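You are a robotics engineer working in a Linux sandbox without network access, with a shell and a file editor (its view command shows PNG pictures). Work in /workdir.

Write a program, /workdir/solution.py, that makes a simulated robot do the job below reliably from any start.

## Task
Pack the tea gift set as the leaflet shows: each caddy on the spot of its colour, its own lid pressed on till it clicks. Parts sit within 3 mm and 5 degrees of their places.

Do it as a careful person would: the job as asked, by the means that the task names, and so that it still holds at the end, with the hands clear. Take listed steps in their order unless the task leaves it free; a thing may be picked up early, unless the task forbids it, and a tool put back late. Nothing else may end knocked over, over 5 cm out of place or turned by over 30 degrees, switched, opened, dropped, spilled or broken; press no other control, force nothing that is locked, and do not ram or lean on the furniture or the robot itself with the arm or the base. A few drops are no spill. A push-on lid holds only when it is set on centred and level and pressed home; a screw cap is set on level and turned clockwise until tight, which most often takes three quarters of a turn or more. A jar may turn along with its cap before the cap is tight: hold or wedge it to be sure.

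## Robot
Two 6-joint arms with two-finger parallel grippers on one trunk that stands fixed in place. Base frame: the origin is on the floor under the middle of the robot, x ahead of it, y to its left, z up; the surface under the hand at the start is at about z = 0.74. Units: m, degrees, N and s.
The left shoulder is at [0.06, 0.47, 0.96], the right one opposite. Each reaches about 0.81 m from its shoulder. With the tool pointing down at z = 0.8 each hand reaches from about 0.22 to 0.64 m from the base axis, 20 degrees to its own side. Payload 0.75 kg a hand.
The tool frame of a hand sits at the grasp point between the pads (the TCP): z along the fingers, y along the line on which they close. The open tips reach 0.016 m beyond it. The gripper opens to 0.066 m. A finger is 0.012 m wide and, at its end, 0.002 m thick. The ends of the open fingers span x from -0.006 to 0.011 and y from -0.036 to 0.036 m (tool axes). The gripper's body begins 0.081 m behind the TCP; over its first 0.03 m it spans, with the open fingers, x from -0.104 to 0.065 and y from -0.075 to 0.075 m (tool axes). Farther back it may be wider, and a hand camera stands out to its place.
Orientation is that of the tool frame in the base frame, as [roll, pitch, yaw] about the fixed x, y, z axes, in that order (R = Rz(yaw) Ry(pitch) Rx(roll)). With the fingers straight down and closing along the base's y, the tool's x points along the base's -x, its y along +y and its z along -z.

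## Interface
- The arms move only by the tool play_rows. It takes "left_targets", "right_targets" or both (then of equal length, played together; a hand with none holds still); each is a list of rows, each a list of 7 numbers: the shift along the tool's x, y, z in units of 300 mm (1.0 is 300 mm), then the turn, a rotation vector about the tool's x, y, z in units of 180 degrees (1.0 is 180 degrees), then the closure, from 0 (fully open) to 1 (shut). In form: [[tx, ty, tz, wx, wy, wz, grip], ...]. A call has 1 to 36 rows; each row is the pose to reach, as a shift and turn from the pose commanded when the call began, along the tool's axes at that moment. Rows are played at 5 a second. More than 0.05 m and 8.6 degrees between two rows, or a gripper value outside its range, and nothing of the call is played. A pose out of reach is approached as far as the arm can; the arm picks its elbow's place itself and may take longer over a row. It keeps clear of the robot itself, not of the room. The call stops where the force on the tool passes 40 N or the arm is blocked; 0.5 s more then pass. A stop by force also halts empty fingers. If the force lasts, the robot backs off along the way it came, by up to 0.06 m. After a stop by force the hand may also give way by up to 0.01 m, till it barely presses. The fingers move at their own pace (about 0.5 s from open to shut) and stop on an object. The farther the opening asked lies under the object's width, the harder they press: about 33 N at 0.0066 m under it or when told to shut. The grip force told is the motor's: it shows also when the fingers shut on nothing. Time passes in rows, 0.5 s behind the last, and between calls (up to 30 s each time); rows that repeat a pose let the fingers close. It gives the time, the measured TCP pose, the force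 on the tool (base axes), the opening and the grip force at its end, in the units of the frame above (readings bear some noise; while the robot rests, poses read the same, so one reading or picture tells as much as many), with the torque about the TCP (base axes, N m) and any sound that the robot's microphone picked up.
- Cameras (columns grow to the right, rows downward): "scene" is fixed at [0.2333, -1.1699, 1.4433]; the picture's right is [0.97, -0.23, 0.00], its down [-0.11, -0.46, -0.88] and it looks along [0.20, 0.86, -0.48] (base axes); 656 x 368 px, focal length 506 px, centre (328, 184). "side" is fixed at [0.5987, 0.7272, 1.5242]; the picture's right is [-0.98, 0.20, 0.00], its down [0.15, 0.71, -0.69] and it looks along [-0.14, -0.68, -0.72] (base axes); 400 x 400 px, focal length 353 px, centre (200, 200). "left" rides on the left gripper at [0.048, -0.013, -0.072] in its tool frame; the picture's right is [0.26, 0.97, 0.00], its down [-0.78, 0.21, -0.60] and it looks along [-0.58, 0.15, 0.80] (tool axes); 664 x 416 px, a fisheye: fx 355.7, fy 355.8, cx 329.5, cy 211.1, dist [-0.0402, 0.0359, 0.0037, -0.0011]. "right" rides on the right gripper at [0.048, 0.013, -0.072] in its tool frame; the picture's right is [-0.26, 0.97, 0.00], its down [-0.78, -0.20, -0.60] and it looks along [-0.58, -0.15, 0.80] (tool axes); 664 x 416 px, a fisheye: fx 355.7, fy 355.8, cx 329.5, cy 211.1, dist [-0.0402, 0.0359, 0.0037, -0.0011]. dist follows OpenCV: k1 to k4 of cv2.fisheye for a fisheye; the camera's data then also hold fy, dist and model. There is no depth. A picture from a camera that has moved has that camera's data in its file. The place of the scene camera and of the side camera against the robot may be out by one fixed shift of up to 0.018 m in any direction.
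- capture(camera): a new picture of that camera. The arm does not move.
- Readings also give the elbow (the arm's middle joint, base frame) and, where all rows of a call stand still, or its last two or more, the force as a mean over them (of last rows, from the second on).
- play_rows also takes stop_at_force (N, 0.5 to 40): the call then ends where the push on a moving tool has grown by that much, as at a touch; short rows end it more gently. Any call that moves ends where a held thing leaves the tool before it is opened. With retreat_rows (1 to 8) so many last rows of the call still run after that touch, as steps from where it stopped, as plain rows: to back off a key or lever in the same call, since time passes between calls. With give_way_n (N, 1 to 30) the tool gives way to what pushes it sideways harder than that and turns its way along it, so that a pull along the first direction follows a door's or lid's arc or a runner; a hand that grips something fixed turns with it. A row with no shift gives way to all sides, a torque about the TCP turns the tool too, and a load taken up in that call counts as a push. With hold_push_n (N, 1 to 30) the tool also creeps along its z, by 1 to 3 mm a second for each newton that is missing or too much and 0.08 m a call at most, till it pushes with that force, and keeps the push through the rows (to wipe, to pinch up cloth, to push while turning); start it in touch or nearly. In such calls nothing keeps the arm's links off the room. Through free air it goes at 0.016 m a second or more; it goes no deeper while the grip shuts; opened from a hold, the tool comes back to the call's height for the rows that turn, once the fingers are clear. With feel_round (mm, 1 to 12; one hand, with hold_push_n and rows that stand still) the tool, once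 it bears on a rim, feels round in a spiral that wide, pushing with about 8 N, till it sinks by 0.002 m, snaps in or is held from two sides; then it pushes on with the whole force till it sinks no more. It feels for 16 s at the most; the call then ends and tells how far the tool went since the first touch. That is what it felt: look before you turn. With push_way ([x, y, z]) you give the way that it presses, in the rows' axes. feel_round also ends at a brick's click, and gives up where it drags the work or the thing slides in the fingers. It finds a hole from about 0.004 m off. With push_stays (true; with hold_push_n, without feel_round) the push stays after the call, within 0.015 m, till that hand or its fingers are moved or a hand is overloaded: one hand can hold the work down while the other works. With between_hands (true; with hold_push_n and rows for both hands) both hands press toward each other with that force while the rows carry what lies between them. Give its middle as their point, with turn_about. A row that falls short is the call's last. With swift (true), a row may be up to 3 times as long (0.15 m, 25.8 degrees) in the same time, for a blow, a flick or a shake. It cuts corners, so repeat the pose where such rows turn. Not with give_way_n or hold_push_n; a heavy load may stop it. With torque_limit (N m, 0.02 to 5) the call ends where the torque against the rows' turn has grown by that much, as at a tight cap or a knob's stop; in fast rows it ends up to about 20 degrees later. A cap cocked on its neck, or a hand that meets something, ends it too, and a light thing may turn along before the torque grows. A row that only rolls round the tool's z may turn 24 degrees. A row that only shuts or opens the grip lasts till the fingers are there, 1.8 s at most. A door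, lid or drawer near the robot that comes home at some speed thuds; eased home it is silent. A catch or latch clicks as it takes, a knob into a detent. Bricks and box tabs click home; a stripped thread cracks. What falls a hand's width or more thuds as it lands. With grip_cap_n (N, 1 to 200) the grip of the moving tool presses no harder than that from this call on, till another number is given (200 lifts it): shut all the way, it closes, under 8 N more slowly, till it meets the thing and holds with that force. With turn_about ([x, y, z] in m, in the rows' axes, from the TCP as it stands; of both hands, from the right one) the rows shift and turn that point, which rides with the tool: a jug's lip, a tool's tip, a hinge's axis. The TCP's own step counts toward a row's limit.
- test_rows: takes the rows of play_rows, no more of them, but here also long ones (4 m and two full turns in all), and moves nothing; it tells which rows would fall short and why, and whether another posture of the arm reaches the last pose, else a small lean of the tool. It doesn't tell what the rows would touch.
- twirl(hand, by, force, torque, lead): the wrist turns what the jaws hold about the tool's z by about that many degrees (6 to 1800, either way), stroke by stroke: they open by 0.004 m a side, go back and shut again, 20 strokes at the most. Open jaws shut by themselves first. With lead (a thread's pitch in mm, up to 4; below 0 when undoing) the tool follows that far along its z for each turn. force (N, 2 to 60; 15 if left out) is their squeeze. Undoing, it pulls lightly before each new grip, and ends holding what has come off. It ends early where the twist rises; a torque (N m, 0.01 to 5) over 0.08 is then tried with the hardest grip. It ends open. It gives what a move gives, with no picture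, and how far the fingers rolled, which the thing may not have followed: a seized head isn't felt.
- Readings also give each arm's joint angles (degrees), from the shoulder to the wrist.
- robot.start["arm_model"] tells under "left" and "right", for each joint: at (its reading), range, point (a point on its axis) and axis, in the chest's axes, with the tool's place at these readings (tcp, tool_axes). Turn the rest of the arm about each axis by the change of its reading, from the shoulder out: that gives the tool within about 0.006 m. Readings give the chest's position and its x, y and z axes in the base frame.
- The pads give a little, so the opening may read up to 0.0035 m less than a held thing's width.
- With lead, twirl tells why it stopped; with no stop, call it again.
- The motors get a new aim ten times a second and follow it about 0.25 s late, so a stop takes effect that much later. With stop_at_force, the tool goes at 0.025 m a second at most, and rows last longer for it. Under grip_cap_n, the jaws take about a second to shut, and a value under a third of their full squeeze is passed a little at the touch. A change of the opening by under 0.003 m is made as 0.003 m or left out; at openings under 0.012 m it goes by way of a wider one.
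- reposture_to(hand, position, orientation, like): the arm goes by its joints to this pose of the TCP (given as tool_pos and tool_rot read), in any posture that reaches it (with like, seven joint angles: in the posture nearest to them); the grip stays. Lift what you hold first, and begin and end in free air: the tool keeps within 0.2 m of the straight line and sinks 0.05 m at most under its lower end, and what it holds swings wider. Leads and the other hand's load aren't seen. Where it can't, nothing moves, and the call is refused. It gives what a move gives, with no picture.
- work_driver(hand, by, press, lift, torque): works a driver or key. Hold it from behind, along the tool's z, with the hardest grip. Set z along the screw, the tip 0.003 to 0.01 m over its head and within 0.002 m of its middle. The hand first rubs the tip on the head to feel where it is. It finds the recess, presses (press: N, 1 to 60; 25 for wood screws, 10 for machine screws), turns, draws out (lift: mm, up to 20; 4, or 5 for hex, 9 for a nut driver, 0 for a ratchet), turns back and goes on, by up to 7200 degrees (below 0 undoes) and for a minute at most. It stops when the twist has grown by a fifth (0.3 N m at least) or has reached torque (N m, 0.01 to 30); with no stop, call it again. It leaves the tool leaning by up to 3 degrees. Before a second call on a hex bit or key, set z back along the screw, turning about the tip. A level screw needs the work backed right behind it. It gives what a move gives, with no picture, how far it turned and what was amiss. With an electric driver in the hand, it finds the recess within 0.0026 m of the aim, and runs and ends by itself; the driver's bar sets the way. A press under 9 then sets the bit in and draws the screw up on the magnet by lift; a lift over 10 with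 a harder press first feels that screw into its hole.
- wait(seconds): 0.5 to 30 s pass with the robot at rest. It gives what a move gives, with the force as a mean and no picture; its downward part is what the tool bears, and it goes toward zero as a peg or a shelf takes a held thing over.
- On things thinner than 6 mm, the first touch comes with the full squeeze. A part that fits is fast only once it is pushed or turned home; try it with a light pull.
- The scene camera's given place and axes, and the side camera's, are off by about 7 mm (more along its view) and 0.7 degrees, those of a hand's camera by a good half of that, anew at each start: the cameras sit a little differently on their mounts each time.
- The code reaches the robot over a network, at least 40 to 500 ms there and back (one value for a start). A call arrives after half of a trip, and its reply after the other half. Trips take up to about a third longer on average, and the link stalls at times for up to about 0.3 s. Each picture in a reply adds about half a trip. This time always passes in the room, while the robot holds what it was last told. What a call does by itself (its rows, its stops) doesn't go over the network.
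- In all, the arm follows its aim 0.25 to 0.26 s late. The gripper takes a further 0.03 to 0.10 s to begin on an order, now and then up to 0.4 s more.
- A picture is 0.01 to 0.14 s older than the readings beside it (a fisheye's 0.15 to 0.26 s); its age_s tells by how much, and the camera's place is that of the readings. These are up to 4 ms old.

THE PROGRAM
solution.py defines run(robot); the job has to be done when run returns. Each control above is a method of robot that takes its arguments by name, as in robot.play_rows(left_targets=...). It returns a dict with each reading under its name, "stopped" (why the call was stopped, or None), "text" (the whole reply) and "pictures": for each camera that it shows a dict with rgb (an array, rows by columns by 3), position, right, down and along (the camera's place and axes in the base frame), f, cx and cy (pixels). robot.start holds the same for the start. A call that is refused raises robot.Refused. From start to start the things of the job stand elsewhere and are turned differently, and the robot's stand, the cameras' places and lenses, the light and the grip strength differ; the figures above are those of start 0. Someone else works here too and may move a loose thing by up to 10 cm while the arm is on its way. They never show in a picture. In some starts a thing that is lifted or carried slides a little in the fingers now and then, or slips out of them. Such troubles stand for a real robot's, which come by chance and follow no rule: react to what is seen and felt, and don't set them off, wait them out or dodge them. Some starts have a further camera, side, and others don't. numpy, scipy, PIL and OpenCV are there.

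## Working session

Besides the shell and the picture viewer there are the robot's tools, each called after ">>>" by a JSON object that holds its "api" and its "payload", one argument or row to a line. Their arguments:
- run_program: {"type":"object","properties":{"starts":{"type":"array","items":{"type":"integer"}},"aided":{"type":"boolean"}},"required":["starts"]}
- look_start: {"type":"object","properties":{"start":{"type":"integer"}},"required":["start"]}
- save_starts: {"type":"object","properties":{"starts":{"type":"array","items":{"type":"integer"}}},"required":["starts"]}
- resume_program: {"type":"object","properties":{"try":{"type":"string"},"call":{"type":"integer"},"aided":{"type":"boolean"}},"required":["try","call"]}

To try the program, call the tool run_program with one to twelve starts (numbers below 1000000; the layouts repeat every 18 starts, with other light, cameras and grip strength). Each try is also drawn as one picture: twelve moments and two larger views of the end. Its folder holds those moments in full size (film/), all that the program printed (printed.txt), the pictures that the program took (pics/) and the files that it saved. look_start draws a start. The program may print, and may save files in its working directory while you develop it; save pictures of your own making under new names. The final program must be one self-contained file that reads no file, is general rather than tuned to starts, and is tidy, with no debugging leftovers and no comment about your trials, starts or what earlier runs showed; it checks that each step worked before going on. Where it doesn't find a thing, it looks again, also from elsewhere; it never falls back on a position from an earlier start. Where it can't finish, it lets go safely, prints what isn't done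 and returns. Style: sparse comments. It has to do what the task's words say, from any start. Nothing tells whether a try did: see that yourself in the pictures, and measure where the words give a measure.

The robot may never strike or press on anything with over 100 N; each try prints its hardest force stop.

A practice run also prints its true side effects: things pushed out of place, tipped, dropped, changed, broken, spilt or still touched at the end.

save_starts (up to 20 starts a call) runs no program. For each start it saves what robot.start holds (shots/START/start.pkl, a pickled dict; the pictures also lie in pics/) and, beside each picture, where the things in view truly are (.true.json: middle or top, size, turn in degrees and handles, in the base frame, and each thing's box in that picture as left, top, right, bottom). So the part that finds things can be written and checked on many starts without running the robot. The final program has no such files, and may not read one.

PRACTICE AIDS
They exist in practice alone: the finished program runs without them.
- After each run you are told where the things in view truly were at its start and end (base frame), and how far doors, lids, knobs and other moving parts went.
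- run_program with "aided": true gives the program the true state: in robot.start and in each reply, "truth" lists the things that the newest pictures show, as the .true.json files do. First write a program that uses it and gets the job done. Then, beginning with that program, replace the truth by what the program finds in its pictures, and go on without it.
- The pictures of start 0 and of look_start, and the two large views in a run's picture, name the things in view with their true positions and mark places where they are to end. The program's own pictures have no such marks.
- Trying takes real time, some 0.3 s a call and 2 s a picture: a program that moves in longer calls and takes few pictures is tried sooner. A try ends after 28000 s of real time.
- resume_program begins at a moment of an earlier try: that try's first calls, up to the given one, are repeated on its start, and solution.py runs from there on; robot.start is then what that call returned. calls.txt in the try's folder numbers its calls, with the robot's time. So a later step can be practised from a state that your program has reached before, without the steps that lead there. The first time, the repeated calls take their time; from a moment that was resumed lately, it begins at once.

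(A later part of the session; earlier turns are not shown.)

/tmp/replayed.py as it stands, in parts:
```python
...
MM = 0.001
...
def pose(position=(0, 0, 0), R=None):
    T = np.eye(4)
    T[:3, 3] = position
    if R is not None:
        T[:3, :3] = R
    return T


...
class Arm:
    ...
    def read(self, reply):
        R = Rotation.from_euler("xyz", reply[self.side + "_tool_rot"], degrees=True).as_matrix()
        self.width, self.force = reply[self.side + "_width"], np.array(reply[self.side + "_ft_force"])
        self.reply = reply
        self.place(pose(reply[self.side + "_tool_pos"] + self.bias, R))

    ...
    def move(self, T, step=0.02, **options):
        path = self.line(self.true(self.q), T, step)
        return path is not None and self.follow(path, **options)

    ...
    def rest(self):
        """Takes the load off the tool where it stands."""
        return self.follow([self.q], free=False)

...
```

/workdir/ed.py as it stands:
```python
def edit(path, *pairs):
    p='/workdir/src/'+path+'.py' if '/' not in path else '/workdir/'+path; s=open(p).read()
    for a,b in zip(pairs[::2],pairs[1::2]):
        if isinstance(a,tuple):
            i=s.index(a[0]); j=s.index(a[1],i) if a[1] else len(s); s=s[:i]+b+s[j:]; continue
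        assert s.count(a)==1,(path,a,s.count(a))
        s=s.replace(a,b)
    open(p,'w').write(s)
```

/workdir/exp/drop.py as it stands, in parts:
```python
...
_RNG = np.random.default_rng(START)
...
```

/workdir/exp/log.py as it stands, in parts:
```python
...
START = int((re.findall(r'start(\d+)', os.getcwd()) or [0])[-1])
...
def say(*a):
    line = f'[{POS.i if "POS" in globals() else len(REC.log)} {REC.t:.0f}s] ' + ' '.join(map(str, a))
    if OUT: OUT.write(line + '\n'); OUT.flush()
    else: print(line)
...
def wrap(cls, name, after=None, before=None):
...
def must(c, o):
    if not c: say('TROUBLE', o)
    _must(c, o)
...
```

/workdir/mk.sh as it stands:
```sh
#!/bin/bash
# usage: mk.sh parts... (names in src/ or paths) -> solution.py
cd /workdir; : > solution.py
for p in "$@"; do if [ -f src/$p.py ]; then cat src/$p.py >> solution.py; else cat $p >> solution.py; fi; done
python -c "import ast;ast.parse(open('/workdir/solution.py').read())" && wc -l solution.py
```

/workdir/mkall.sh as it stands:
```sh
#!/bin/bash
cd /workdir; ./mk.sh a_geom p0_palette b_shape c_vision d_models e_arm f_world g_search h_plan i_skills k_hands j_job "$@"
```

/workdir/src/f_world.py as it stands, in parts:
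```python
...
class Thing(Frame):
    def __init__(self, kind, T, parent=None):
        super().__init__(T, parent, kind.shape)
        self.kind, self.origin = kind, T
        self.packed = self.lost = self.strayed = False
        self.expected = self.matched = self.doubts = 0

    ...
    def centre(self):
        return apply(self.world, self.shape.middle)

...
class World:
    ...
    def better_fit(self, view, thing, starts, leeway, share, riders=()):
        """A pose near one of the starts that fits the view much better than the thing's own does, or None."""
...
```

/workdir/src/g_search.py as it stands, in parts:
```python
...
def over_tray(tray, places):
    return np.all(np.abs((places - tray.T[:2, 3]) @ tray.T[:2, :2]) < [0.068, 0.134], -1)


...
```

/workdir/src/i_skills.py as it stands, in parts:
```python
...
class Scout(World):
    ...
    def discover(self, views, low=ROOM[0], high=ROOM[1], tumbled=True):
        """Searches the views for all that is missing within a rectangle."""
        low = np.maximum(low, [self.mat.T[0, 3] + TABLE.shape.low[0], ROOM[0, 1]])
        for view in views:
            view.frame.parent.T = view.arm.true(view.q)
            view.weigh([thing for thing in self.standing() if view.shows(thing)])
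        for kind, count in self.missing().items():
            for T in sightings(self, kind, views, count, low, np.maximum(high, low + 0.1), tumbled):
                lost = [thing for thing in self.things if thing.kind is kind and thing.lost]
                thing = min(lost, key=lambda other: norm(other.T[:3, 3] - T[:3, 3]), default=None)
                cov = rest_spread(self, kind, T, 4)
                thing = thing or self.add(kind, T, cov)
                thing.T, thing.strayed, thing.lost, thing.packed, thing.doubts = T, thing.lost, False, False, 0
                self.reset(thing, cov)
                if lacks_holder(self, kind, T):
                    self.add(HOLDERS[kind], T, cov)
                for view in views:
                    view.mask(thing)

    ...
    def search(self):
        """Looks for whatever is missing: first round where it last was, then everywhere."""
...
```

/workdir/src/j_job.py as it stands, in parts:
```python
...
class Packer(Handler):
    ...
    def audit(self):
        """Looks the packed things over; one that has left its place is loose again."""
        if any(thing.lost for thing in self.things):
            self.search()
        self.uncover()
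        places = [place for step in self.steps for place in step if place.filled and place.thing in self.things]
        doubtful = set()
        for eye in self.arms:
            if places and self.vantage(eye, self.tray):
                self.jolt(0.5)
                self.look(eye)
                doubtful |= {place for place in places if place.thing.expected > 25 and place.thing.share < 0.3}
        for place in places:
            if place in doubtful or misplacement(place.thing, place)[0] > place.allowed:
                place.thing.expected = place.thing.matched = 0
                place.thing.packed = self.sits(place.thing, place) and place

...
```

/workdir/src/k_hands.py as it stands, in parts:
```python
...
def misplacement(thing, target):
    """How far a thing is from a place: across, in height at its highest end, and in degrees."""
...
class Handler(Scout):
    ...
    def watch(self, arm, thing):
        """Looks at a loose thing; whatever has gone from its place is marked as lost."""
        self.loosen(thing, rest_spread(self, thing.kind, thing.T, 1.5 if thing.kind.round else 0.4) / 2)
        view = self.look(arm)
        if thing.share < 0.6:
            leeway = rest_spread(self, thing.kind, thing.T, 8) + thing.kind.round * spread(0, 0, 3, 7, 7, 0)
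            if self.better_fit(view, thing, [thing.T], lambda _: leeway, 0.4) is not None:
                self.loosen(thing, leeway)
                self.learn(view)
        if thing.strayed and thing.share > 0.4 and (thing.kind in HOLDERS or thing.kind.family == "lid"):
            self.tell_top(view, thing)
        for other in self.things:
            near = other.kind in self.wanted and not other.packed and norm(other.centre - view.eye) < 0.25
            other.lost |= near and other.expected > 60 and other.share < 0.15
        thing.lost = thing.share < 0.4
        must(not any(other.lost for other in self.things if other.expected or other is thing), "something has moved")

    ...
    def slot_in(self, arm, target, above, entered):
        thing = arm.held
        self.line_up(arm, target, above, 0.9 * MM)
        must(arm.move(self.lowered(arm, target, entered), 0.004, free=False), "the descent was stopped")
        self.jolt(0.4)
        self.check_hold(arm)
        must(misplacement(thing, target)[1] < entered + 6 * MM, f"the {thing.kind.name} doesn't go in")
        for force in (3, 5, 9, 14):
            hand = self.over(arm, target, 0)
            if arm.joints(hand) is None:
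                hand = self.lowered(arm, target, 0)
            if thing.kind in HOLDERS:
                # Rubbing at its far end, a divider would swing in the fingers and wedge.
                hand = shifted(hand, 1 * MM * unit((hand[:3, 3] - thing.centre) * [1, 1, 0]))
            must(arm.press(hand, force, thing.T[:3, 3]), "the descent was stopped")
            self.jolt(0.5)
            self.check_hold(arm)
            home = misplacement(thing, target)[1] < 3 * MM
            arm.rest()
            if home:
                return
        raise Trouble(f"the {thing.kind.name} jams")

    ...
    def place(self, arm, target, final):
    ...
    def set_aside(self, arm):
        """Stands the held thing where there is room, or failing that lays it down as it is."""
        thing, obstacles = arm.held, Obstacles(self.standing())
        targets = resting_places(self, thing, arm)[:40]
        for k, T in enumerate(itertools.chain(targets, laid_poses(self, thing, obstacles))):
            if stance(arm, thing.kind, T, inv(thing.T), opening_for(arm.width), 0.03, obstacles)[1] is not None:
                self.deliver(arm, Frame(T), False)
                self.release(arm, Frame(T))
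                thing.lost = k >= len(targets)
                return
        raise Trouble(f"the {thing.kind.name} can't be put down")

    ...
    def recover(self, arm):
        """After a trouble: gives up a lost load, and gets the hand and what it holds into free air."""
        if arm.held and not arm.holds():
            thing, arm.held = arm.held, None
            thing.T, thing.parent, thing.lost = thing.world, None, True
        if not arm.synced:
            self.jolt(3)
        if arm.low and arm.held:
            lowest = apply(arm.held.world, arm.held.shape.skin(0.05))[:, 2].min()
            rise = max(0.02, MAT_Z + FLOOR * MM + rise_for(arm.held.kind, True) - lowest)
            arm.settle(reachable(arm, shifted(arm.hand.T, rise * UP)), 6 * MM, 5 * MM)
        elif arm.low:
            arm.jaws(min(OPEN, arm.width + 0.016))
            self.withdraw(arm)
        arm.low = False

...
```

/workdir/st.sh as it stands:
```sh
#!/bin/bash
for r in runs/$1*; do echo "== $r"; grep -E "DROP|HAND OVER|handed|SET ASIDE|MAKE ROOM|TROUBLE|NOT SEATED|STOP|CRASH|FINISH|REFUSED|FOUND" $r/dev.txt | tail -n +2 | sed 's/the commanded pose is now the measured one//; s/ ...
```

```bash
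cd /workdir && cat > t64.py <<'EOF'
"""slot_in press sequences with more than one press"""
import glob,re,sys
n=0
for f in sorted(glob.glob('runs/02[0-9]*/dev.txt')+glob.glob('runs/01[6-9]*/dev.txt')):
    kind=None; seq=[]
    L=open(f).read().split('\n')
    for i,l in enumerate(L):
        m=re.search(r'PICK (\w+ \w+)',l)
        if m or ' released ' in l or 'TROUBLE' in l:
            if len(seq)>1: print(f[5:-8],kind,' | '.join(seq),'=>',l.split('] ',1)[1][:40])
            n+=bool(seq); seq=[]
            if m: kind=m.group(1)
        m=re.search(r'press (\d+) \[(.*?)\]',l)
        if m and kind and ('div' in kind or 'cover' in kind) and m.group(1) in('3','5','9','14'):
            h=next((x for x in L[i+1:i+3] if ' hold ' in x),''); t=re.search(r'tilt ([\d.]+)',h); mv=re.search(r'moved \[(.*?)\]',h)
            seq.append(f"F{m.group(1)} z{float(m.group(2).split()[2]):.0f} swing {mv and mv.group(1).split()[4]} tilt {t and t.group(1)}")
print(n)
EOF
python t64.py; awk -F'[][ ]' '$2>=326' runs/028_start1069/dev.txt | grep -A8 "PICK green lid" | cut -c1-170 | head -24
```

```text
028_start2021 short divider F3 z8 swing -10.3 tilt 10.6 | F5 z14 swing -2. tilt 13.1 | F9 z14 swing -2.7 tilt 16.0 | F14 z15 swing -1.1 tilt 16.8 => TROUBLE the short divider can't be set d
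269
[409 880s] PICK green lid left lean 145 x -3 cost 0.2 HANDOVER open 64 tilt 179 final at [629. 247. 755.] q [-31.  55.  66.  42.  49. -85.]
[412 894s]  watch 49/49 moved [  0.9   0.4 -13.8 179.9  -4.    2.5] est-true [ 1.7  0.9 -0.7] tilt 0.7/0
[412 894s] TROUBLE the green lid needs another grip
[413 899s]  vantage left tray True [465. -69. 866.]
[416 912s]  vantage right tray True [ 545. -139.  898.]
[417 912s] AUDIT [('long di', 0.4, '100/122'), ('short d', 0.6, '53/64'), ('short d', 0.2, '49/64'), ('short d', 0.4, '37/41'), ('green c', 1.2, '0/0'), ('blue ca', 0.6, 
[417 912s] PICK green lid left lean 53 x -7 cost 2.6  open 64 tilt 1 final at [630. 247. 755.] q [ -35.   57.   72.   70.   51. -112.]
[420 924s]  watch 38/38 moved [ 0.1 -0.   0.1 -0.  -0.  -0. ] est-true [ 0.9  1.1 -0.7] tilt 0.7/0
[422 926s]  watch 35/35 moved [-0.6 -0.3  0.3  0.  -0.1 -0. ] est-true [ 0.3  0.8 -0.4] tilt 0.7/0
[423 928s]   settle 1 [ 0.7 -0.8] [-0.2  0.2  0.3]
[424 930s]   jaws 40 -> 46.5 32.6 [ 0.2 -0.2 -0.3 -0.2  0.  -0. ]
[426 931s]  hold 38/43 moved [-0.4 -0.  -0.6  0.   0.5 -0. ] w 46.5 est-true [ 0.1 -0.2 -0.1] tilt 0.2/0
[428 936s]  hold 42/44 moved [ 0.2  0.  -0.3  0.   0.1 -0. ] w 46.5 est-true [ 0.3 -0.2  0.2] tilt 0.3/0
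[429 939s]   settle 1 [ 0.5 -0.6] [ 0.3 -0.  -0.1]
[430 939s]  hold 41/43 moved [ 0.  -0.  -0.2 -0.   0.2  0. ] w 46.5 est-true [ 0.3  0.2 -0.2] tilt 0.4/0
```

```bash
cd /workdir && grep -H "NOT SEATED" runs/02*/dev.txt runs/01[5-9]*/dev.txt | sed 's#runs/##; s#/dev.txt:# #' | cut -c1-130; python - <<'EOF'
import glob,re,collections,numpy as np
S=collections.defaultdict(list)
for f in glob.glob('/workdir/runs/02[0-9]*/dev.txt'):
    seen=collections.Counter()
    for l in open(f):
        m=re.search(r'SITS (\w+ ?\w*) \[.*?\] (\d+)/(\d+)',l)
        if m:
            k=m.group(1).strip(); seen[k]+=1
            S[k+(' closed' if 'caddy' in k and seen[k]>1 else '')].append(int(m.group(2))/(int(m.group(3))+5))
for k,v in S.items(): print(k,len(v),np.percentile(v,[0,5,25,50]).round(2))
EOF
```

```text
020_start37 [270 645s] NOT SEATED black caddy [ 1.7 -3.6  6.3] 63/84 est-true [ 0.6 -2.6 -4. ] tilt 6.3/0
021_start52 [221 515s] NOT SEATED blue caddy [3.  0.1 0. ] 80/94 est-true [ 0.8  0.2 -0.3] tilt 0.1/0
021_start53 [278 611s] NOT SEATED blue caddy [2.  0.1 0. ] 67/82 est-true [-1.8  0.4 -0.3] tilt 0.0/0
021_start53 [338 745s] NOT SEATED orange caddy [2.1 0.1 0.1] 72/87 est-true [-1.6 -0.5 -0.3] tilt 0.0/0
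022_start68 [323 692s] NOT SEATED orange caddy [2.9 0.1 0. ] 44/51 est-true [ 0.6 -0.3  1.8] tilt 0.0/0
023_start208 [548 1154s] NOT SEATED orange caddy [3.6 0.2 0. ] 30/44 
023_start212 [321 709s] NOT SEATED blue caddy [2.5 0.1 0. ] 40/50 
024_start919 [383 875s] NOT SEATED orange caddy [3.3 0.2 0. ] 76/103 est-true [ 0.4 -0.7 -0.2] tilt 0.0/0
024_start936 [328 639s] NOT SEATED cup [2.7 0.  0. ] 116/135 est-true [ 2.8  1.4 -0.5] tilt 0.0/0
027_start1079 [184 408s] NOT SEATED short divider [4.1 0.2 2.1] 44/53 est-true [ 5.9  1.3 -0.2] tilt 0.2/0
027_start2002 [340 823s] NOT SEATED orange caddy [4.2 0.1 0. ] 42/52 est-true [ 1.1 -0.4  1.8] tilt 0.0/0
028_start1064 [543 1033s] NOT SEATED blue caddy [2.7 0.1 0.1] 45/56 est-true [2.9 1.7 1.8] tilt 0.1/0
028_start1064 [670 1348s] NOT SEATED blue caddy [7.3 0.1 0. ] 50/59 est-true [2.2 1.2 1.8] tilt 0.0/0
028_start1065 [635 1364s] NOT SEATED orange caddy [3.1 0.1 0. ] 30/44 est-true [ 1.6 -0.2  1.8] tilt 0.0/0
028_start1068 [577 1186s] NOT SEATED black caddy [3.3 0.1 0. ] 36/37 est-true [ 1.8 -0.5  1.8] tilt 0.0/0
028_start2020 [331 695s] NOT SEATED orange caddy [3.1 0.1 0. ] 37/57 est-true [0.5 0.2 1.8] tilt 0.0/0
028_start2020 [577 1125s] NOT SEATED long divider [6.  3.8 3.2] 10/32 est-true [-5.   0.5 -0. ] tilt 1.6/0
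015_start28 [81 185s] NOT SEATED long divider [3.4 3.9 2.4] est-true [  2.   -2.5 -15.3] tilt 2.4/7
015_start28 [211 412s] NOT SEATED green caddy [3.1 0.1 0.2] est-true [ 0.1 -0.3 -0.3] tilt 0.3/0
015_start28 [233 455s] NOT SEATED blue caddy [2.3 0.2 0.1] est-true [-0.1 -0.7 -0.2] tilt 0.1/0
015_start28 [316 619s] NOT SEATED black caddy [2.2 0.  0.2] est-true [-0.2  0.2 -0.4] tilt 0.2/0
015_start33 [126 295s] NOT SEATED long divider [2.4 0.  1. ] est-true [ 0.2  2.9 -0.1] tilt 0.1/0
019_start28 [139 311s] NOT SEATED short divider [0.7 1.1 2. ] est-true [-0.5 -1.5 -9.8] tilt 1.8/6
019_start28 [195 431s] NOT SEATED short divider [0.3 0.9 1.4] est-true [ 0.3 -1.  -0.9] tilt 1.4/0
long divider 56 [0.82 0.88 0.9  0.92]
short divider 157 [0.46 0.52 0.76 0.84]
blue caddy 50 [0.56 0.63 0.74 0.79]
orange caddy 50 [0.56 0.6  0.69 0.73]
green caddy 51 [0.6  0.72 0.77 0.8 ]
black caddy 51 [0.69 0.7  0.76 0.79]
blue caddy closed 51 [0.5  0.52 0.59 0.65]
orange caddy closed 51 [0.56 0.59 0.64 0.7 ]
green caddy closed 50 [0.56 0.66 0.73 0.76]
black caddy closed 49 [0.54 0.58 0.64 0.68]
cup 194 [0.71 0.77 0.83 0.87]
cover 45 [0.84 0.85 0.88 0.91]
```

```bash
cd /workdir && cat > /tmp/e2.py <<'EOF'
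from ed import edit
edit('f_world',"self.packed = self.lost = self.strayed = False","self.packed = self.lost = self.fallen = False")
edit('i_skills',"thing.T, thing.strayed, thing.lost, thing.packed, thing.doubts = T, thing.lost, False, False, 0",
 "thing.T, thing.lost, thing.packed, thing.doubts = T, False, False, 0")
edit('k_hands',
 "            if self.better_fit(view, thing, [thing.T], lambda _: leeway, 0.4) is not None:",
 """            least = 0.4 if over_tray(self.tray, thing.centre[:2]) else 0.65
            if self.better_fit(view, thing, [thing.T], lambda _: leeway, least) is not None:""",
 "if thing.strayed and thing.share","if thing.fallen and thing.share",
 "thing.lost = k >= len(targets)","thing.lost = thing.fallen = k >= len(targets)",
 "thing.T, thing.parent, thing.lost = thing.world, None, True","thing.T, thing.parent, thing.lost, thing.fallen = thing.world, None, True, True",
 "for force in (3, 5, 9, 14):","for force in (3, 6, 12):",
 """            home = misplacement(thing, target)[1] < 3 * MM
            arm.rest()
            if home:
                return
""","""            _, up, turn = misplacement(thing, target)
            arm.rest()
            if up < 3 * MM:
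                return
            must(turn < 5, f"the {thing.kind.name} has caught on something")
""")
edit('j_job',
 """        places = [place for step in self.steps for place in step if place.filled and place.thing in self.things]
""","""        places = [place for step in self.steps for place in step if place.filled and place.thing in self.things]
        # Once there are caddies round them, the dividers are mostly hidden, and they lock one another.
        places = [place for place in places if place.kind.round] or places
""")
EOF
python /tmp/e2.py && cat >> exp/drop.py <<'EOF'
if 3000 <= START < 3100:
    _WHEN = [('long divider', 0), ('short divider', 1), ('caddy', 2), ('lid', 1), ('cup', 2), ('cover', 0)][START % 6]
    _SEEN = collections.Counter()
    def _shift_belief(w, arm, target, rise):
        f = arm.held.kind.family
        if (f, _SEEN[f]) == _WHEN:
            a = _RNG.uniform(0, 6.3); d = _RNG.uniform(.012, .03 if START % 6 > 1 else .08); move = pose([d * math.cos(a), d * math.sin(a), 0])
            for t in w.things:
                if t is w.tray or t.packed: t.T = move @ t.T
            say('DROP belief shifted', (move[:2, 3] * 1e3).round())
        _SEEN[f] += 1
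    wrap(Handler, 'carry', before=_shift_belief)
EOF
sed -i 's/DROP|HAND OVER/DROP|TRAY|HAND OVER/' st.sh; ./mkall.sh exp/log.py exp/drop.py
```

```text
2583 solution.py
```

>>> {"api": "run_program", "payload": {
  "starts": [3000,3001,3002,3003,3004,3005,2020,2024,2025,2026],
  "aided": true
}}

```text
start 3000: the program ran to its end; ended at 1279 s after 573 calls; force stops 0; side effects: none; picture: runs/029_start3000/film.png
truly, at the start (base frame, m): long divider middle [0.485, -0.22, 0.765], turned 0.0 degrees; short divider middle [0.33, -0.02, 0.765], turned -90.0 degrees; short divider middle [0.37, -0.02, 0.765], turned -90.0 degrees; short divider middle [0.41, -0.02, 0.765], turned -90.0 degrees; green tea caddy middle [0.656, 0.356, 0.778], turned 60.0 degrees; tea cup middle [0.61, 0.45, 0.765], turned -96.0 degrees; blue tea caddy middle [0.553, 0.289, 0.778], turned 54.0 degrees; tea cup middle [0.527, 0.185, 0.773], turned -102.0 degrees; orange tea caddy middle [0.452, 0.265, 0.778], turned -33.0 degrees; tea cup middle [0.414, 0.173, 0.773], turned -118.0 degrees; black tea caddy middle [0.326, 0.263, 0.778], turned 17.0 degrees; tea cup middle [0.325, 0.18, 0.773], turned 154.0 degrees; case cover middle [0.536, -0.415, 0.803], turned -42.0 degrees; green caddy lid middle [0.506, 0.442, 0.753], turned 28.0 degrees; blue caddy lid middle [0.525, 0.365, 0.756], turned 90.0 degrees; orange caddy lid middle [0.421, 0.388, 0.756], turned -86.0 degrees
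truly, at the end (base frame, m): long divider middle [0.538, -0.021, 0.773], turned 90.0 degrees; short divider middle [0.538, -0.087, 0.773], turned 180.0 degrees; short divider middle [0.538, 0.045, 0.773], turned 0.0 degrees; short divider middle [0.538, -0.021, 0.773], turned 180.0 degrees; green tea caddy middle [0.572, 0.078, 0.786], turned 33.0 degrees; tea cup middle [0.505, -0.119, 0.781], turned -157.0 degrees; blue tea caddy middle [0.571, 0.012, 0.786], turned -65.0 degrees; tea cup middle [0.505, 0.013, 0.781], turned -117.0 degrees; orange tea caddy middle [0.572, -0.054, 0.786], turned -63.0 degrees; tea cup middle [0.506, -0.053, 0.781], turned -28.0 degrees; black tea caddy middle [0.572, -0.119, 0.786], turned 2.0 degrees; tea cup middle [0.506, 0.078, 0.781], turned 154.0 degrees; case cover middle [0.539, -0.02, 0.811], turned 90.0 degrees; green caddy lid middle [0.572, 0.078, 0.812], turned -62.0 degrees; blue caddy lid middle [0.571, 0.012, 0.812], turned -30.0 degrees; orange caddy lid middle [0.572, -0.054, 0.812], turned -41.0 degrees

start 3001: the program ran to its end; ended at 1170 s after 580 calls; force stops 0; side effects: none; picture: runs/029_start3001/film.png
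truly, at the start (base frame, m): long divider middle [0.485, -0.22, 0.765], turned 0.0 degrees; short divider middle [0.33, -0.02, 0.765], turned -90.0 degrees; short divider middle [0.37, -0.02, 0.765], turned -90.0 degrees; short divider middle [0.41, -0.02, 0.765], turned -90.0 degrees; green tea caddy middle [0.56, 0.265, 0.778], turned 151.0 degrees; tea cup middle [0.658, 0.287, 0.773], turned 82.0 degrees; blue tea caddy middle [0.324, 0.376, 0.778], turned -159.0 degrees; tea cup middle [0.489, 0.19, 0.773], turned -92.0 degrees; orange tea caddy middle [0.413, 0.428, 0.778], turned 84.0 degrees; tea cup middle [0.41, 0.117, 0.773], turned -18.0 degrees; black tea caddy middle [0.336, 0.275, 0.778], turned -15.0 degrees; tea cup middle [0.346, 0.199, 0.773], turned -29.0 degrees; case cover middle [0.466, -0.427, 0.803], turned -59.0 degrees; green caddy lid middle [0.641, 0.181, 0.756], turned 68.0 degrees; blue caddy lid middle [0.53, 0.41, 0.756], turned -104.0 degrees; orange caddy lid middle [0.62, 0.449, 0.752], turned -151.0 degrees
truly, at the end (base frame, m): long divider middle [0.539, -0.02, 0.773], turned 90.0 degrees; short divider middle [0.538, -0.086, 0.773], turned 180.0 degrees; short divider middle [0.538, 0.046, 0.773], turned 0.0 degrees; short divider middle [0.538, -0.02, 0.773], turned 180.0 degrees; green tea caddy middle [0.573, 0.079, 0.786], turned 121.0 degrees; tea cup middle [0.506, -0.12, 0.781], turned 22.0 degrees; blue tea caddy middle [0.572, 0.012, 0.786], turned 97.0 degrees; tea cup middle [0.507, -0.053, 0.781], turned -137.0 degrees; orange tea caddy middle [0.572, -0.053, 0.786], turned 24.0 degrees; tea cup middle [0.507, 0.012, 0.781], turned -18.0 degrees; black tea caddy middle [0.572, -0.12, 0.786], turned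 -60.0 degrees; tea cup middle [0.506, 0.079, 0.781], turned -29.0 degrees; case cover middle [0.538, -0.02, 0.811], turned 90.0 degrees; green caddy lid middle [0.573, 0.079, 0.812], turned 68.0 degrees; blue caddy lid middle [0.572, 0.012, 0.812], turned 123.0 degrees; orange caddy lid middle [0.572, -0.053, 0.812], turned 74.0 degrees

start 3002: the program ran to its end; ended at 1187 s after 587 calls; force stops 0; side effects: none; picture: runs/029_start3002/film.png
truly, at the start (base frame, m): long divider middle [0.485, -0.22, 0.765], turned 0.0 degrees; short divider middle [0.33, -0.02, 0.765], turned -90.0 degrees; short divider middle [0.37, -0.02, 0.765], turned -90.0 degrees; short divider middle [0.41, -0.02, 0.765], turned -90.0 degrees; green tea caddy middle [0.641, 0.274, 0.778], turned -20.0 degrees; tea cup middle [0.53, 0.45, 0.764], turned 21.0 degrees; blue tea caddy middle [0.452, 0.21, 0.778], turned 71.0 degrees; tea cup middle [0.551, 0.18, 0.773], turned 14.0 degrees; orange tea caddy middle [0.417, 0.451, 0.774], turned 65.0 degrees; tea cup middle [0.362, 0.308, 0.773], turned 159.0 degrees; black tea caddy middle [0.368, 0.16, 0.778], turned 21.0 degrees; tea cup middle [0.454, 0.297, 0.773], turned 86.0 degrees; case cover middle [0.541, -0.379, 0.803], turned -165.0 degrees; green caddy lid middle [0.657, 0.418, 0.754], turned -88.0 degrees; blue caddy lid middle [0.538, 0.25, 0.756], turned 1.0 degrees; orange caddy lid middle [0.445, 0.365, 0.756], turned 90.0 degrees
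truly, at the end (base frame, m): long divider middle [0.538, -0.02, 0.773], turned 90.0 degrees; short divider middle [0.537, -0.087, 0.773], turned 180.0 degrees; short divider middle [0.537, 0.046, 0.773], turned 0.0 degrees; short divider middle [0.537, -0.021, 0.773], turned -180.0 degrees; green tea caddy middle [0.571, 0.077, 0.786], turned -50.0 degrees; tea cup middle [0.505, -0.12, 0.781], turned -40.0 degrees; blue tea caddy middle [0.571, 0.013, 0.786], turned 161.0 degrees; tea cup middle [0.506, 0.013, 0.781], turned 0.0 degrees; orange tea caddy middle [0.57, -0.052, 0.786], turned -10.0 degrees; tea cup middle [0.505, 0.079, 0.781], turned 145.0 degrees; black tea caddy middle [0.571, -0.119, 0.786], turned 5.0 degrees; tea cup middle [0.505, -0.054, 0.781], turned 161.0 degrees; case cover middle [0.537, -0.021, 0.811], turned -90.0 degrees; green caddy lid middle [0.571, 0.077, 0.812], turned -136.0 degrees; blue caddy lid middle [0.571, 0.013, 0.812], turned 77.0 degrees; orange caddy lid middle [0.57, -0.052, 0.812], turned 120.0 degrees

start 3003: the program ran to its end; ended at 1192 s after 600 calls; force stops 0; side effects: none; picture: runs/029_start3003/film.png
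truly, at the start (base frame, m): long divider middle [0.485, -0.22, 0.765], turned 0.0 degrees; short divider middle [0.33, -0.02, 0.765], turned -90.0 degrees; short divider middle [0.37, -0.02, 0.765], turned -90.0 degrees; short divider middle [0.41, -0.02, 0.765], turned -90.0 degrees; green tea caddy middle [0.626, 0.309, 0.778], turned 163.0 degrees; tea cup middle [0.605, 0.195, 0.773], turned -90.0 degrees; blue tea caddy middle [0.45, 0.285, 0.778], turned -174.0 degrees; tea cup middle [0.6, 0.474, 0.764], turned -10.0 degrees; orange tea caddy middle [0.309, 0.127, 0.778], turned 97.0 degrees; tea cup middle [0.445, 0.195, 0.773], turned -90.0 degrees; black tea caddy middle [0.351, 0.301, 0.778], turned -6.0 degrees; tea cup middle [0.365, 0.195, 0.773], turned -90.0 degrees; case cover middle [0.584, -0.363, 0.803], turned 176.0 degrees; green caddy lid middle [0.624, 0.392, 0.756], turned -88.0 degrees; blue caddy lid middle [0.525, 0.365, 0.756], turned 90.0 degrees; orange caddy lid middle [0.524, 0.219, 0.756], turned -157.0 degrees
truly, at the end (base frame, m): long divider middle [0.538, -0.021, 0.773], turned 90.0 degrees; short divider middle [0.538, -0.087, 0.773], turned 180.0 degrees; short divider middle [0.538, 0.045, 0.773], turned 0.0 degrees; short divider middle [0.538, -0.021, 0.773], turned 180.0 degrees; green tea caddy middle [0.572, 0.078, 0.786], turned 134.0 degrees; tea cup middle [0.506, -0.054, 0.781], turned -105.0 degrees; blue tea caddy middle [0.572, 0.012, 0.786], turned -99.0 degrees; tea cup middle [0.506, -0.12, 0.781], turned -130.0 degrees; orange tea caddy middle [0.571, -0.054, 0.786], turned 67.0 degrees; tea cup middle [0.506, 0.012, 0.781], turned -75.0 degrees; black tea caddy middle [0.571, -0.12, 0.786],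 turned -48.0 degrees; tea cup middle [0.506, 0.078, 0.781], turned -90.0 degrees; case cover middle [0.538, -0.021, 0.811], turned -90.0 degrees; green caddy lid middle [0.572, 0.078, 0.812], turned -117.0 degrees; blue caddy lid middle [0.572, 0.012, 0.812], turned 149.0 degrees; orange caddy lid middle [0.571, -0.054, 0.812], turned -99.0 degrees

start 3004: the program ran to its end; ended at 770 s after 323 calls; force stops 0; side effects: tea short2 is still touched; picture: runs/029_start3004/film.png
truly, at the start (base frame, m): long divider middle [0.535, -0.22, 0.765], turned 0.0 degrees; short divider middle [0.38, -0.02, 0.765], turned -90.0 degrees; short divider middle [0.42, -0.02, 0.765], turned -90.0 degrees; short divider middle [0.46, -0.02, 0.765], turned -90.0 degrees; green tea caddy middle [0.688, 0.271, 0.778], turned -74.0 degrees; tea cup middle [0.575, 0.317, 0.773], turned -65.0 degrees; blue tea caddy middle [0.554, 0.446, 0.774], turned -139.0 degrees; tea cup middle [0.693, 0.166, 0.773], turned 19.0 degrees; orange tea caddy middle [0.486, 0.205, 0.778], turned -94.0 degrees; tea cup middle [0.407, 0.123, 0.773], turned 32.0 degrees; black tea caddy middle [0.641, 0.448, 0.774], turned 34.0 degrees; tea cup middle [0.399, 0.243, 0.773], turned -140.0 degrees; case cover middle [0.538, -0.4, 0.803], turned 172.0 degrees; green caddy lid middle [0.655, 0.365, 0.756], turned 90.0 degrees; blue caddy lid middle [0.383, 0.436, 0.755], turned 96.0 degrees; orange caddy lid middle [0.493, 0.335, 0.756], turned 128.0 degrees
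truly, at the end (base frame, m): long divider middle [0.654, -0.031, 0.773], turned 73.0 degrees; short divider middle [0.38, -0.02, 0.765], turned -90.0 degrees; short divider middle [0.42, -0.02, 0.765], turned -90.0 degrees; short divider middle [0.451, 0.019, 0.868], turned -75.0 degrees; green tea caddy middle [0.688, 0.271, 0.778], turned -74.0 degrees; tea cup middle [0.575, 0.317, 0.773], turned -65.0 degrees; blue tea caddy middle [0.554, 0.446, 0.774], turned -139.0 degrees; tea cup middle [0.693, 0.166, 0.773], turned 19.0 degrees; orange tea caddy middle [0.486, 0.205, 0.778], turned -94.0 degrees; tea cup middle [0.407, 0.123, 0.773], turned 32.0 degrees; black tea caddy middle [0.641, 0.448, 0.774], turned 34.0 degrees; tea cup middle [0.399, 0.243, 0.773], turned -140.0 degrees; case cover middle [0.538, -0.4, 0.803], turned 172.0 degrees; green caddy lid middle [0.655, 0.365, 0.756], turned 90.0 degrees; blue caddy lid middle [0.383, 0.436, 0.754], turned 96.0 degrees; orange caddy lid middle [0.493, 0.335, 0.756], turned 128.0 degrees
Stopped: the right hand has no free way. Not packed: short divider, short divider, short divider, green caddy, blue caddy, orange caddy, black caddy, green lid, blue lid, orange lid, black lid, cup, cup, cup, cup, cover.
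The hands may not be clear: the right hand has no free way

start 3005: the program ran to its end; ended at 1384 s after 676 calls; force stops 0; side effects: none; picture: runs/029_start3005/film.png
truly, at the start (base frame, m): long divider middle [0.535, -0.17, 0.765], turned 0.0 degrees; short divider middle [0.38, 0.03, 0.765], turned -90.0 degrees; short divider middle [0.42, 0.03, 0.765], turned -90.0 degrees; short divider middle [0.46, 0.03, 0.765], turned -90.0 degrees; green tea caddy middle [0.535, 0.245, 0.778], turned -109.0 degrees; tea cup middle [0.669, 0.286, 0.773], turned -15.0 degrees; blue tea caddy middle [0.575, 0.33, 0.778], turned -90.0 degrees; tea cup middle [0.368, 0.166, 0.773], turned 103.0 degrees; orange tea caddy middle [0.483, 0.323, 0.778], turned -162.0 degrees; tea cup middle [0.471, 0.532, 0.764], turned 179.0 degrees; black tea caddy middle [0.363, 0.356, 0.778], turned 161.0 degrees; tea cup middle [0.415, 0.245, 0.773], turned -90.0 degrees; case cover middle [0.507, -0.379, 0.803], turned -136.0 degrees; green caddy lid middle [0.594, 0.423, 0.756], turned 71.0 degrees; blue caddy lid middle [0.695, 0.487, 0.753], turned -35.0 degrees; orange caddy lid middle [0.506, 0.405, 0.756], turned 58.0 degrees
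truly, at the end (base frame, m): long divider middle [0.589, 0.031, 0.773], turned 90.0 degrees; short divider middle [0.588, 0.097, 0.773], turned 0.0 degrees; short divider middle [0.589, -0.036, 0.773], turned -180.0 degrees; short divider middle [0.589, 0.03, 0.773], turned 0.0 degrees; green tea caddy middle [0.623, 0.129, 0.786], turned -109.0 degrees; tea cup middle [0.557, -0.068, 0.781], turned -104.0 degrees; blue tea caddy middle [0.623, 0.062, 0.786], turned -30.0 degrees; tea cup middle [0.557, -0.002, 0.781], turned 13.0 degrees; orange tea caddy middle [0.622, -0.003, 0.786], turned 92.0 degrees; tea cup middle [0.556, 0.129, 0.781], turned 169.0 degrees; black tea caddy middle [0.621, -0.068, 0.786], turned 116.0 degrees; tea cup middle [0.556, 0.063, 0.781], turned -75.0 degrees; case cover middle [0.588, 0.029, 0.811], turned -90.0 degrees; green caddy lid middle [0.623, 0.129, 0.812], turned 41.0 degrees; blue caddy lid middle [0.623, 0.062, 0.812], turned -96.0 degrees; orange caddy lid middle [0.622, -0.003, 0.812], turned -62.0 degrees

start 2020: the program ran to its end; ended at 1385 s after 690 calls; force stops 0; side effects: none; picture: runs/029_start2020/film.png
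truly, at the start (base frame, m): long divider middle [0.485, -0.22, 0.765], turned 0.0 degrees; short divider middle [0.33, -0.02, 0.765], turned -90.0 degrees; short divider middle [0.37, -0.02, 0.765], turned -90.0 degrees; short divider middle [0.41, -0.02, 0.765], turned -90.0 degrees; green tea caddy middle [0.592, 0.28, 0.778], turned 1.0 degrees; tea cup middle [0.633, 0.198, 0.773], turned 177.0 degrees; blue tea caddy middle [0.644, 0.361, 0.778], turned -146.0 degrees; tea cup middle [0.517, 0.235, 0.773], turned -25.0 degrees; orange tea caddy middle [0.568, 0.444, 0.775], turned 83.0 degrees; tea cup middle [0.425, 0.261, 0.773], turned 140.0 degrees; black tea caddy middle [0.316, 0.099, 0.778], turned 166.0 degrees; tea cup middle [0.33, 0.173, 0.773], turned 163.0 degrees; case cover middle [0.434, -0.406, 0.803], turned -121.0 degrees; green caddy lid middle [0.652, 0.446, 0.752], turned -28.0 degrees; blue caddy lid middle [0.518, 0.319, 0.756], turned 14.0 degrees; orange caddy lid middle [0.331, 0.25, 0.756], turned -71.0 degrees
truly, at the end (base frame, m): long divider middle [0.535, -0.022, 0.773], turned 90.0 degrees; short divider middle [0.534, -0.088, 0.773], turned 180.0 degrees; short divider middle [0.534, 0.045, 0.773], turned 0.0 degrees; short divider middle [0.534, -0.022, 0.773], turned 180.0 degrees; green tea caddy middle [0.568, 0.076, 0.786], turned -29.0 degrees; tea cup middle [0.502, -0.054, 0.781], turned 162.0 degrees; blue tea caddy middle [0.568, 0.011, 0.786], turned -174.0 degrees; tea cup middle [0.503, 0.011, 0.781], turned -40.0 degrees; orange tea caddy middle [0.568, -0.054, 0.786], turned -5.0 degrees; tea cup middle [0.502, -0.12, 0.781], turned 109.0 degrees; black tea caddy middle [0.567, -0.121, 0.786], turned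 150.0 degrees; tea cup middle [0.502, 0.077, 0.781], turned 163.0 degrees; case cover middle [0.534, -0.023, 0.811], turned 90.0 degrees; green caddy lid middle [0.568, 0.076, 0.812], turned -104.0 degrees; blue caddy lid middle [0.568, 0.011, 0.812], turned 31.0 degrees; orange caddy lid middle [0.568, -0.054, 0.812], turned -9.0 degrees

start 2024: the program ran to its end; ended at 993 s after 503 calls; force stops 0; side effects: none; picture: runs/029_start2024/film.png
truly, at the start (base frame, m): long divider middle [0.485, -0.22, 0.765], turned 0.0 degrees; short divider middle [0.33, -0.02, 0.765], turned -90.0 degrees; short divider middle [0.37, -0.02, 0.765], turned -90.0 degrees; short divider middle [0.41, -0.02, 0.765], turned -90.0 degrees; green tea caddy middle [0.635, 0.263, 0.778], turned -73.0 degrees; tea cup middle [0.605, 0.195, 0.773], turned -90.0 degrees; blue tea caddy middle [0.458, 0.275, 0.778], turned -116.0 degrees; tea cup middle [0.541, 0.364, 0.773], turned -176.0 degrees; orange tea caddy middle [0.312, 0.444, 0.775], turned -44.0 degrees; tea cup middle [0.431, 0.473, 0.764], turned 17.0 degrees; black tea caddy middle [0.343, 0.247, 0.778], turned 153.0 degrees; tea cup middle [0.364, 0.164, 0.773], turned -139.0 degrees; case cover middle [0.546, -0.396, 0.803], turned -173.0 degrees; green caddy lid middle [0.658, 0.352, 0.756], turned -133.0 degrees; blue caddy lid middle [0.524, 0.446, 0.752], turned 165.0 degrees; orange caddy lid middle [0.473, 0.194, 0.756], turned 153.0 degrees
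truly, at the end (base frame, m): long divider middle [0.539, -0.02, 0.773], turned 90.0 degrees; short divider middle [0.539, -0.086, 0.773], turned 180.0 degrees; short divider middle [0.539, 0.046, 0.773], turned 0.0 degrees; short divider middle [0.539, -0.02, 0.773], turned 180.0 degrees; green tea caddy middle [0.572, 0.079, 0.786], turned -102.0 degrees; tea cup middle [0.507, 0.013, 0.781], turned -105.0 degrees; blue tea caddy middle [0.572, 0.014, 0.786], turned -175.0 degrees; tea cup middle [0.506, 0.078, 0.781], turned 155.0 degrees; orange tea caddy middle [0.572, -0.052, 0.786], turned -150.0 degrees; tea cup middle [0.506, -0.118, 0.781], turned -43.0 degrees; black tea caddy middle [0.572, -0.119, 0.786], turned 125.0 degrees; tea cup middle [0.507, -0.052, 0.781], turned 132.0 degrees; case cover middle [0.538, -0.021, 0.811], turned -90.0 degrees; green caddy lid middle [0.572, 0.079, 0.812], turned -146.0 degrees; blue caddy lid middle [0.572, 0.014, 0.812], turned 57.0 degrees; orange caddy lid middle [0.572, -0.052, 0.812], turned -131.0 degrees

start 2025: the program ran to its end; ended at 1138 s after 582 calls; force stops 0; side effects: none; picture: runs/029_start2025/film.png
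truly, at the start (base frame, m): long divider middle [0.485, -0.22, 0.765], turned 0.0 degrees; short divider middle [0.33, -0.02, 0.765], turned -90.0 degrees; short divider middle [0.37, -0.02, 0.765], turned -90.0 degrees; short divider middle [0.41, -0.02, 0.765], turned -90.0 degrees; green tea caddy middle [0.593, 0.291, 0.778], turned 87.0 degrees; tea cup middle [0.631, 0.169, 0.773], turned -163.0 degrees; blue tea caddy middle [0.516, 0.316, 0.778], turned -173.0 degrees; tea cup middle [0.553, 0.482, 0.763], turned 3.0 degrees; orange tea caddy middle [0.366, 0.12, 0.778], turned 5.0 degrees; tea cup middle [0.507, 0.175, 0.773], turned 66.0 degrees; black tea caddy middle [0.399, 0.428, 0.778], turned 6.0 degrees; tea cup middle [0.448, 0.356, 0.773], turned 93.0 degrees; case cover middle [0.524, -0.356, 0.803], turned -20.0 degrees; green caddy lid middle [0.647, 0.381, 0.756], turned -159.0 degrees; blue caddy lid middle [0.352, 0.289, 0.756], turned 25.0 degrees; orange caddy lid middle [0.471, 0.439, 0.754], turned -164.0 degrees
truly, at the end (base frame, m): long divider middle [0.539, -0.021, 0.773], turned 90.0 degrees; short divider middle [0.539, -0.086, 0.773], turned 180.0 degrees; short divider middle [0.539, 0.045, 0.773], turned 0.0 degrees; short divider middle [0.538, -0.021, 0.773], turned 180.0 degrees; green tea caddy middle [0.572, 0.078, 0.786], turned 57.0 degrees; tea cup middle [0.506, -0.053, 0.781], turned -179.0 degrees; blue tea caddy middle [0.573, 0.013, 0.786], turned -101.0 degrees; tea cup middle [0.507, -0.119, 0.781], turned -112.0 degrees; orange tea caddy middle [0.573, -0.054, 0.786], turned -11.0 degrees; tea cup middle [0.507, 0.013, 0.781], turned 51.0 degrees; black tea caddy middle [0.573, -0.119, 0.786], turned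 -54.0 degrees; tea cup middle [0.507, 0.078, 0.781], turned 63.0 degrees; case cover middle [0.539, -0.021, 0.811], turned 90.0 degrees; green caddy lid middle [0.572, 0.078, 0.812], turned 171.0 degrees; blue caddy lid middle [0.573, 0.013, 0.812], turned 82.0 degrees; orange caddy lid middle [0.573, -0.054, 0.812], turned 17.0 degrees

start 2026: the program ran to its end; ended at 1216 s after 606 calls; force stops 0; side effects: none; picture: runs/029_start2026/film.png
truly, at the start (base frame, m): long divider middle [0.485, -0.22, 0.765], turned 0.0 degrees; short divider middle [0.33, -0.02, 0.765], turned -90.0 degrees; short divider middle [0.37, -0.02, 0.765], turned -90.0 degrees; short divider middle [0.41, -0.02, 0.765], turned -90.0 degrees; green tea caddy middle [0.651, 0.332, 0.778], turned -41.0 degrees; tea cup middle [0.662, 0.236, 0.773], turned 81.0 degrees; blue tea caddy middle [0.355, 0.122, 0.778], turned -80.0 degrees; tea cup middle [0.637, 0.424, 0.773], turned -153.0 degrees; orange tea caddy middle [0.518, 0.192, 0.778], turned 57.0 degrees; tea cup middle [0.408, 0.219, 0.773], turned 35.0 degrees; black tea caddy middle [0.307, 0.289, 0.778], turned -119.0 degrees; tea cup middle [0.326, 0.207, 0.773], turned 85.0 degrees; case cover middle [0.479, -0.442, 0.803], turned -136.0 degrees; green caddy lid middle [0.553, 0.365, 0.756], turned -45.0 degrees; blue caddy lid middle [0.445, 0.437, 0.754], turned 30.0 degrees; orange caddy lid middle [0.406, 0.328, 0.756], turned -13.0 degrees
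truly, at the end (base frame, m): long divider middle [0.538, -0.02, 0.773], turned 90.0 degrees; short divider middle [0.538, -0.086, 0.773], turned 180.0 degrees; short divider middle [0.538, 0.046, 0.773], turned 0.0 degrees; short divider middle [0.538, -0.02, 0.773], turned 180.0 degrees; green tea caddy middle [0.572, 0.079, 0.786], turned -71.0 degrees; tea cup middle [0.506, 0.079, 0.781], turned 51.0 degrees; blue tea caddy middle [0.572, 0.014, 0.786], turned -95.0 degrees; tea cup middle [0.505, -0.119, 0.781], turned 148.0 degrees; orange tea caddy middle [0.571, -0.051, 0.786], turned 108.0 degrees; tea cup middle [0.506, 0.012, 0.781], turned 51.0 degrees; black tea caddy middle [0.571, -0.118, 0.786], turned -148.0 degrees; tea cup middle [0.506, -0.053, 0.781], turned 175.0 degrees; case cover middle [0.538, -0.02, 0.811], turned 90.0 degrees; green caddy lid middle [0.572, 0.079, 0.812], turned -76.0 degrees; blue caddy lid middle [0.572, 0.014, 0.812], turned -90.0 degrees; orange caddy lid middle [0.571, -0.051, 0.812], turned 32.0 degrees
```

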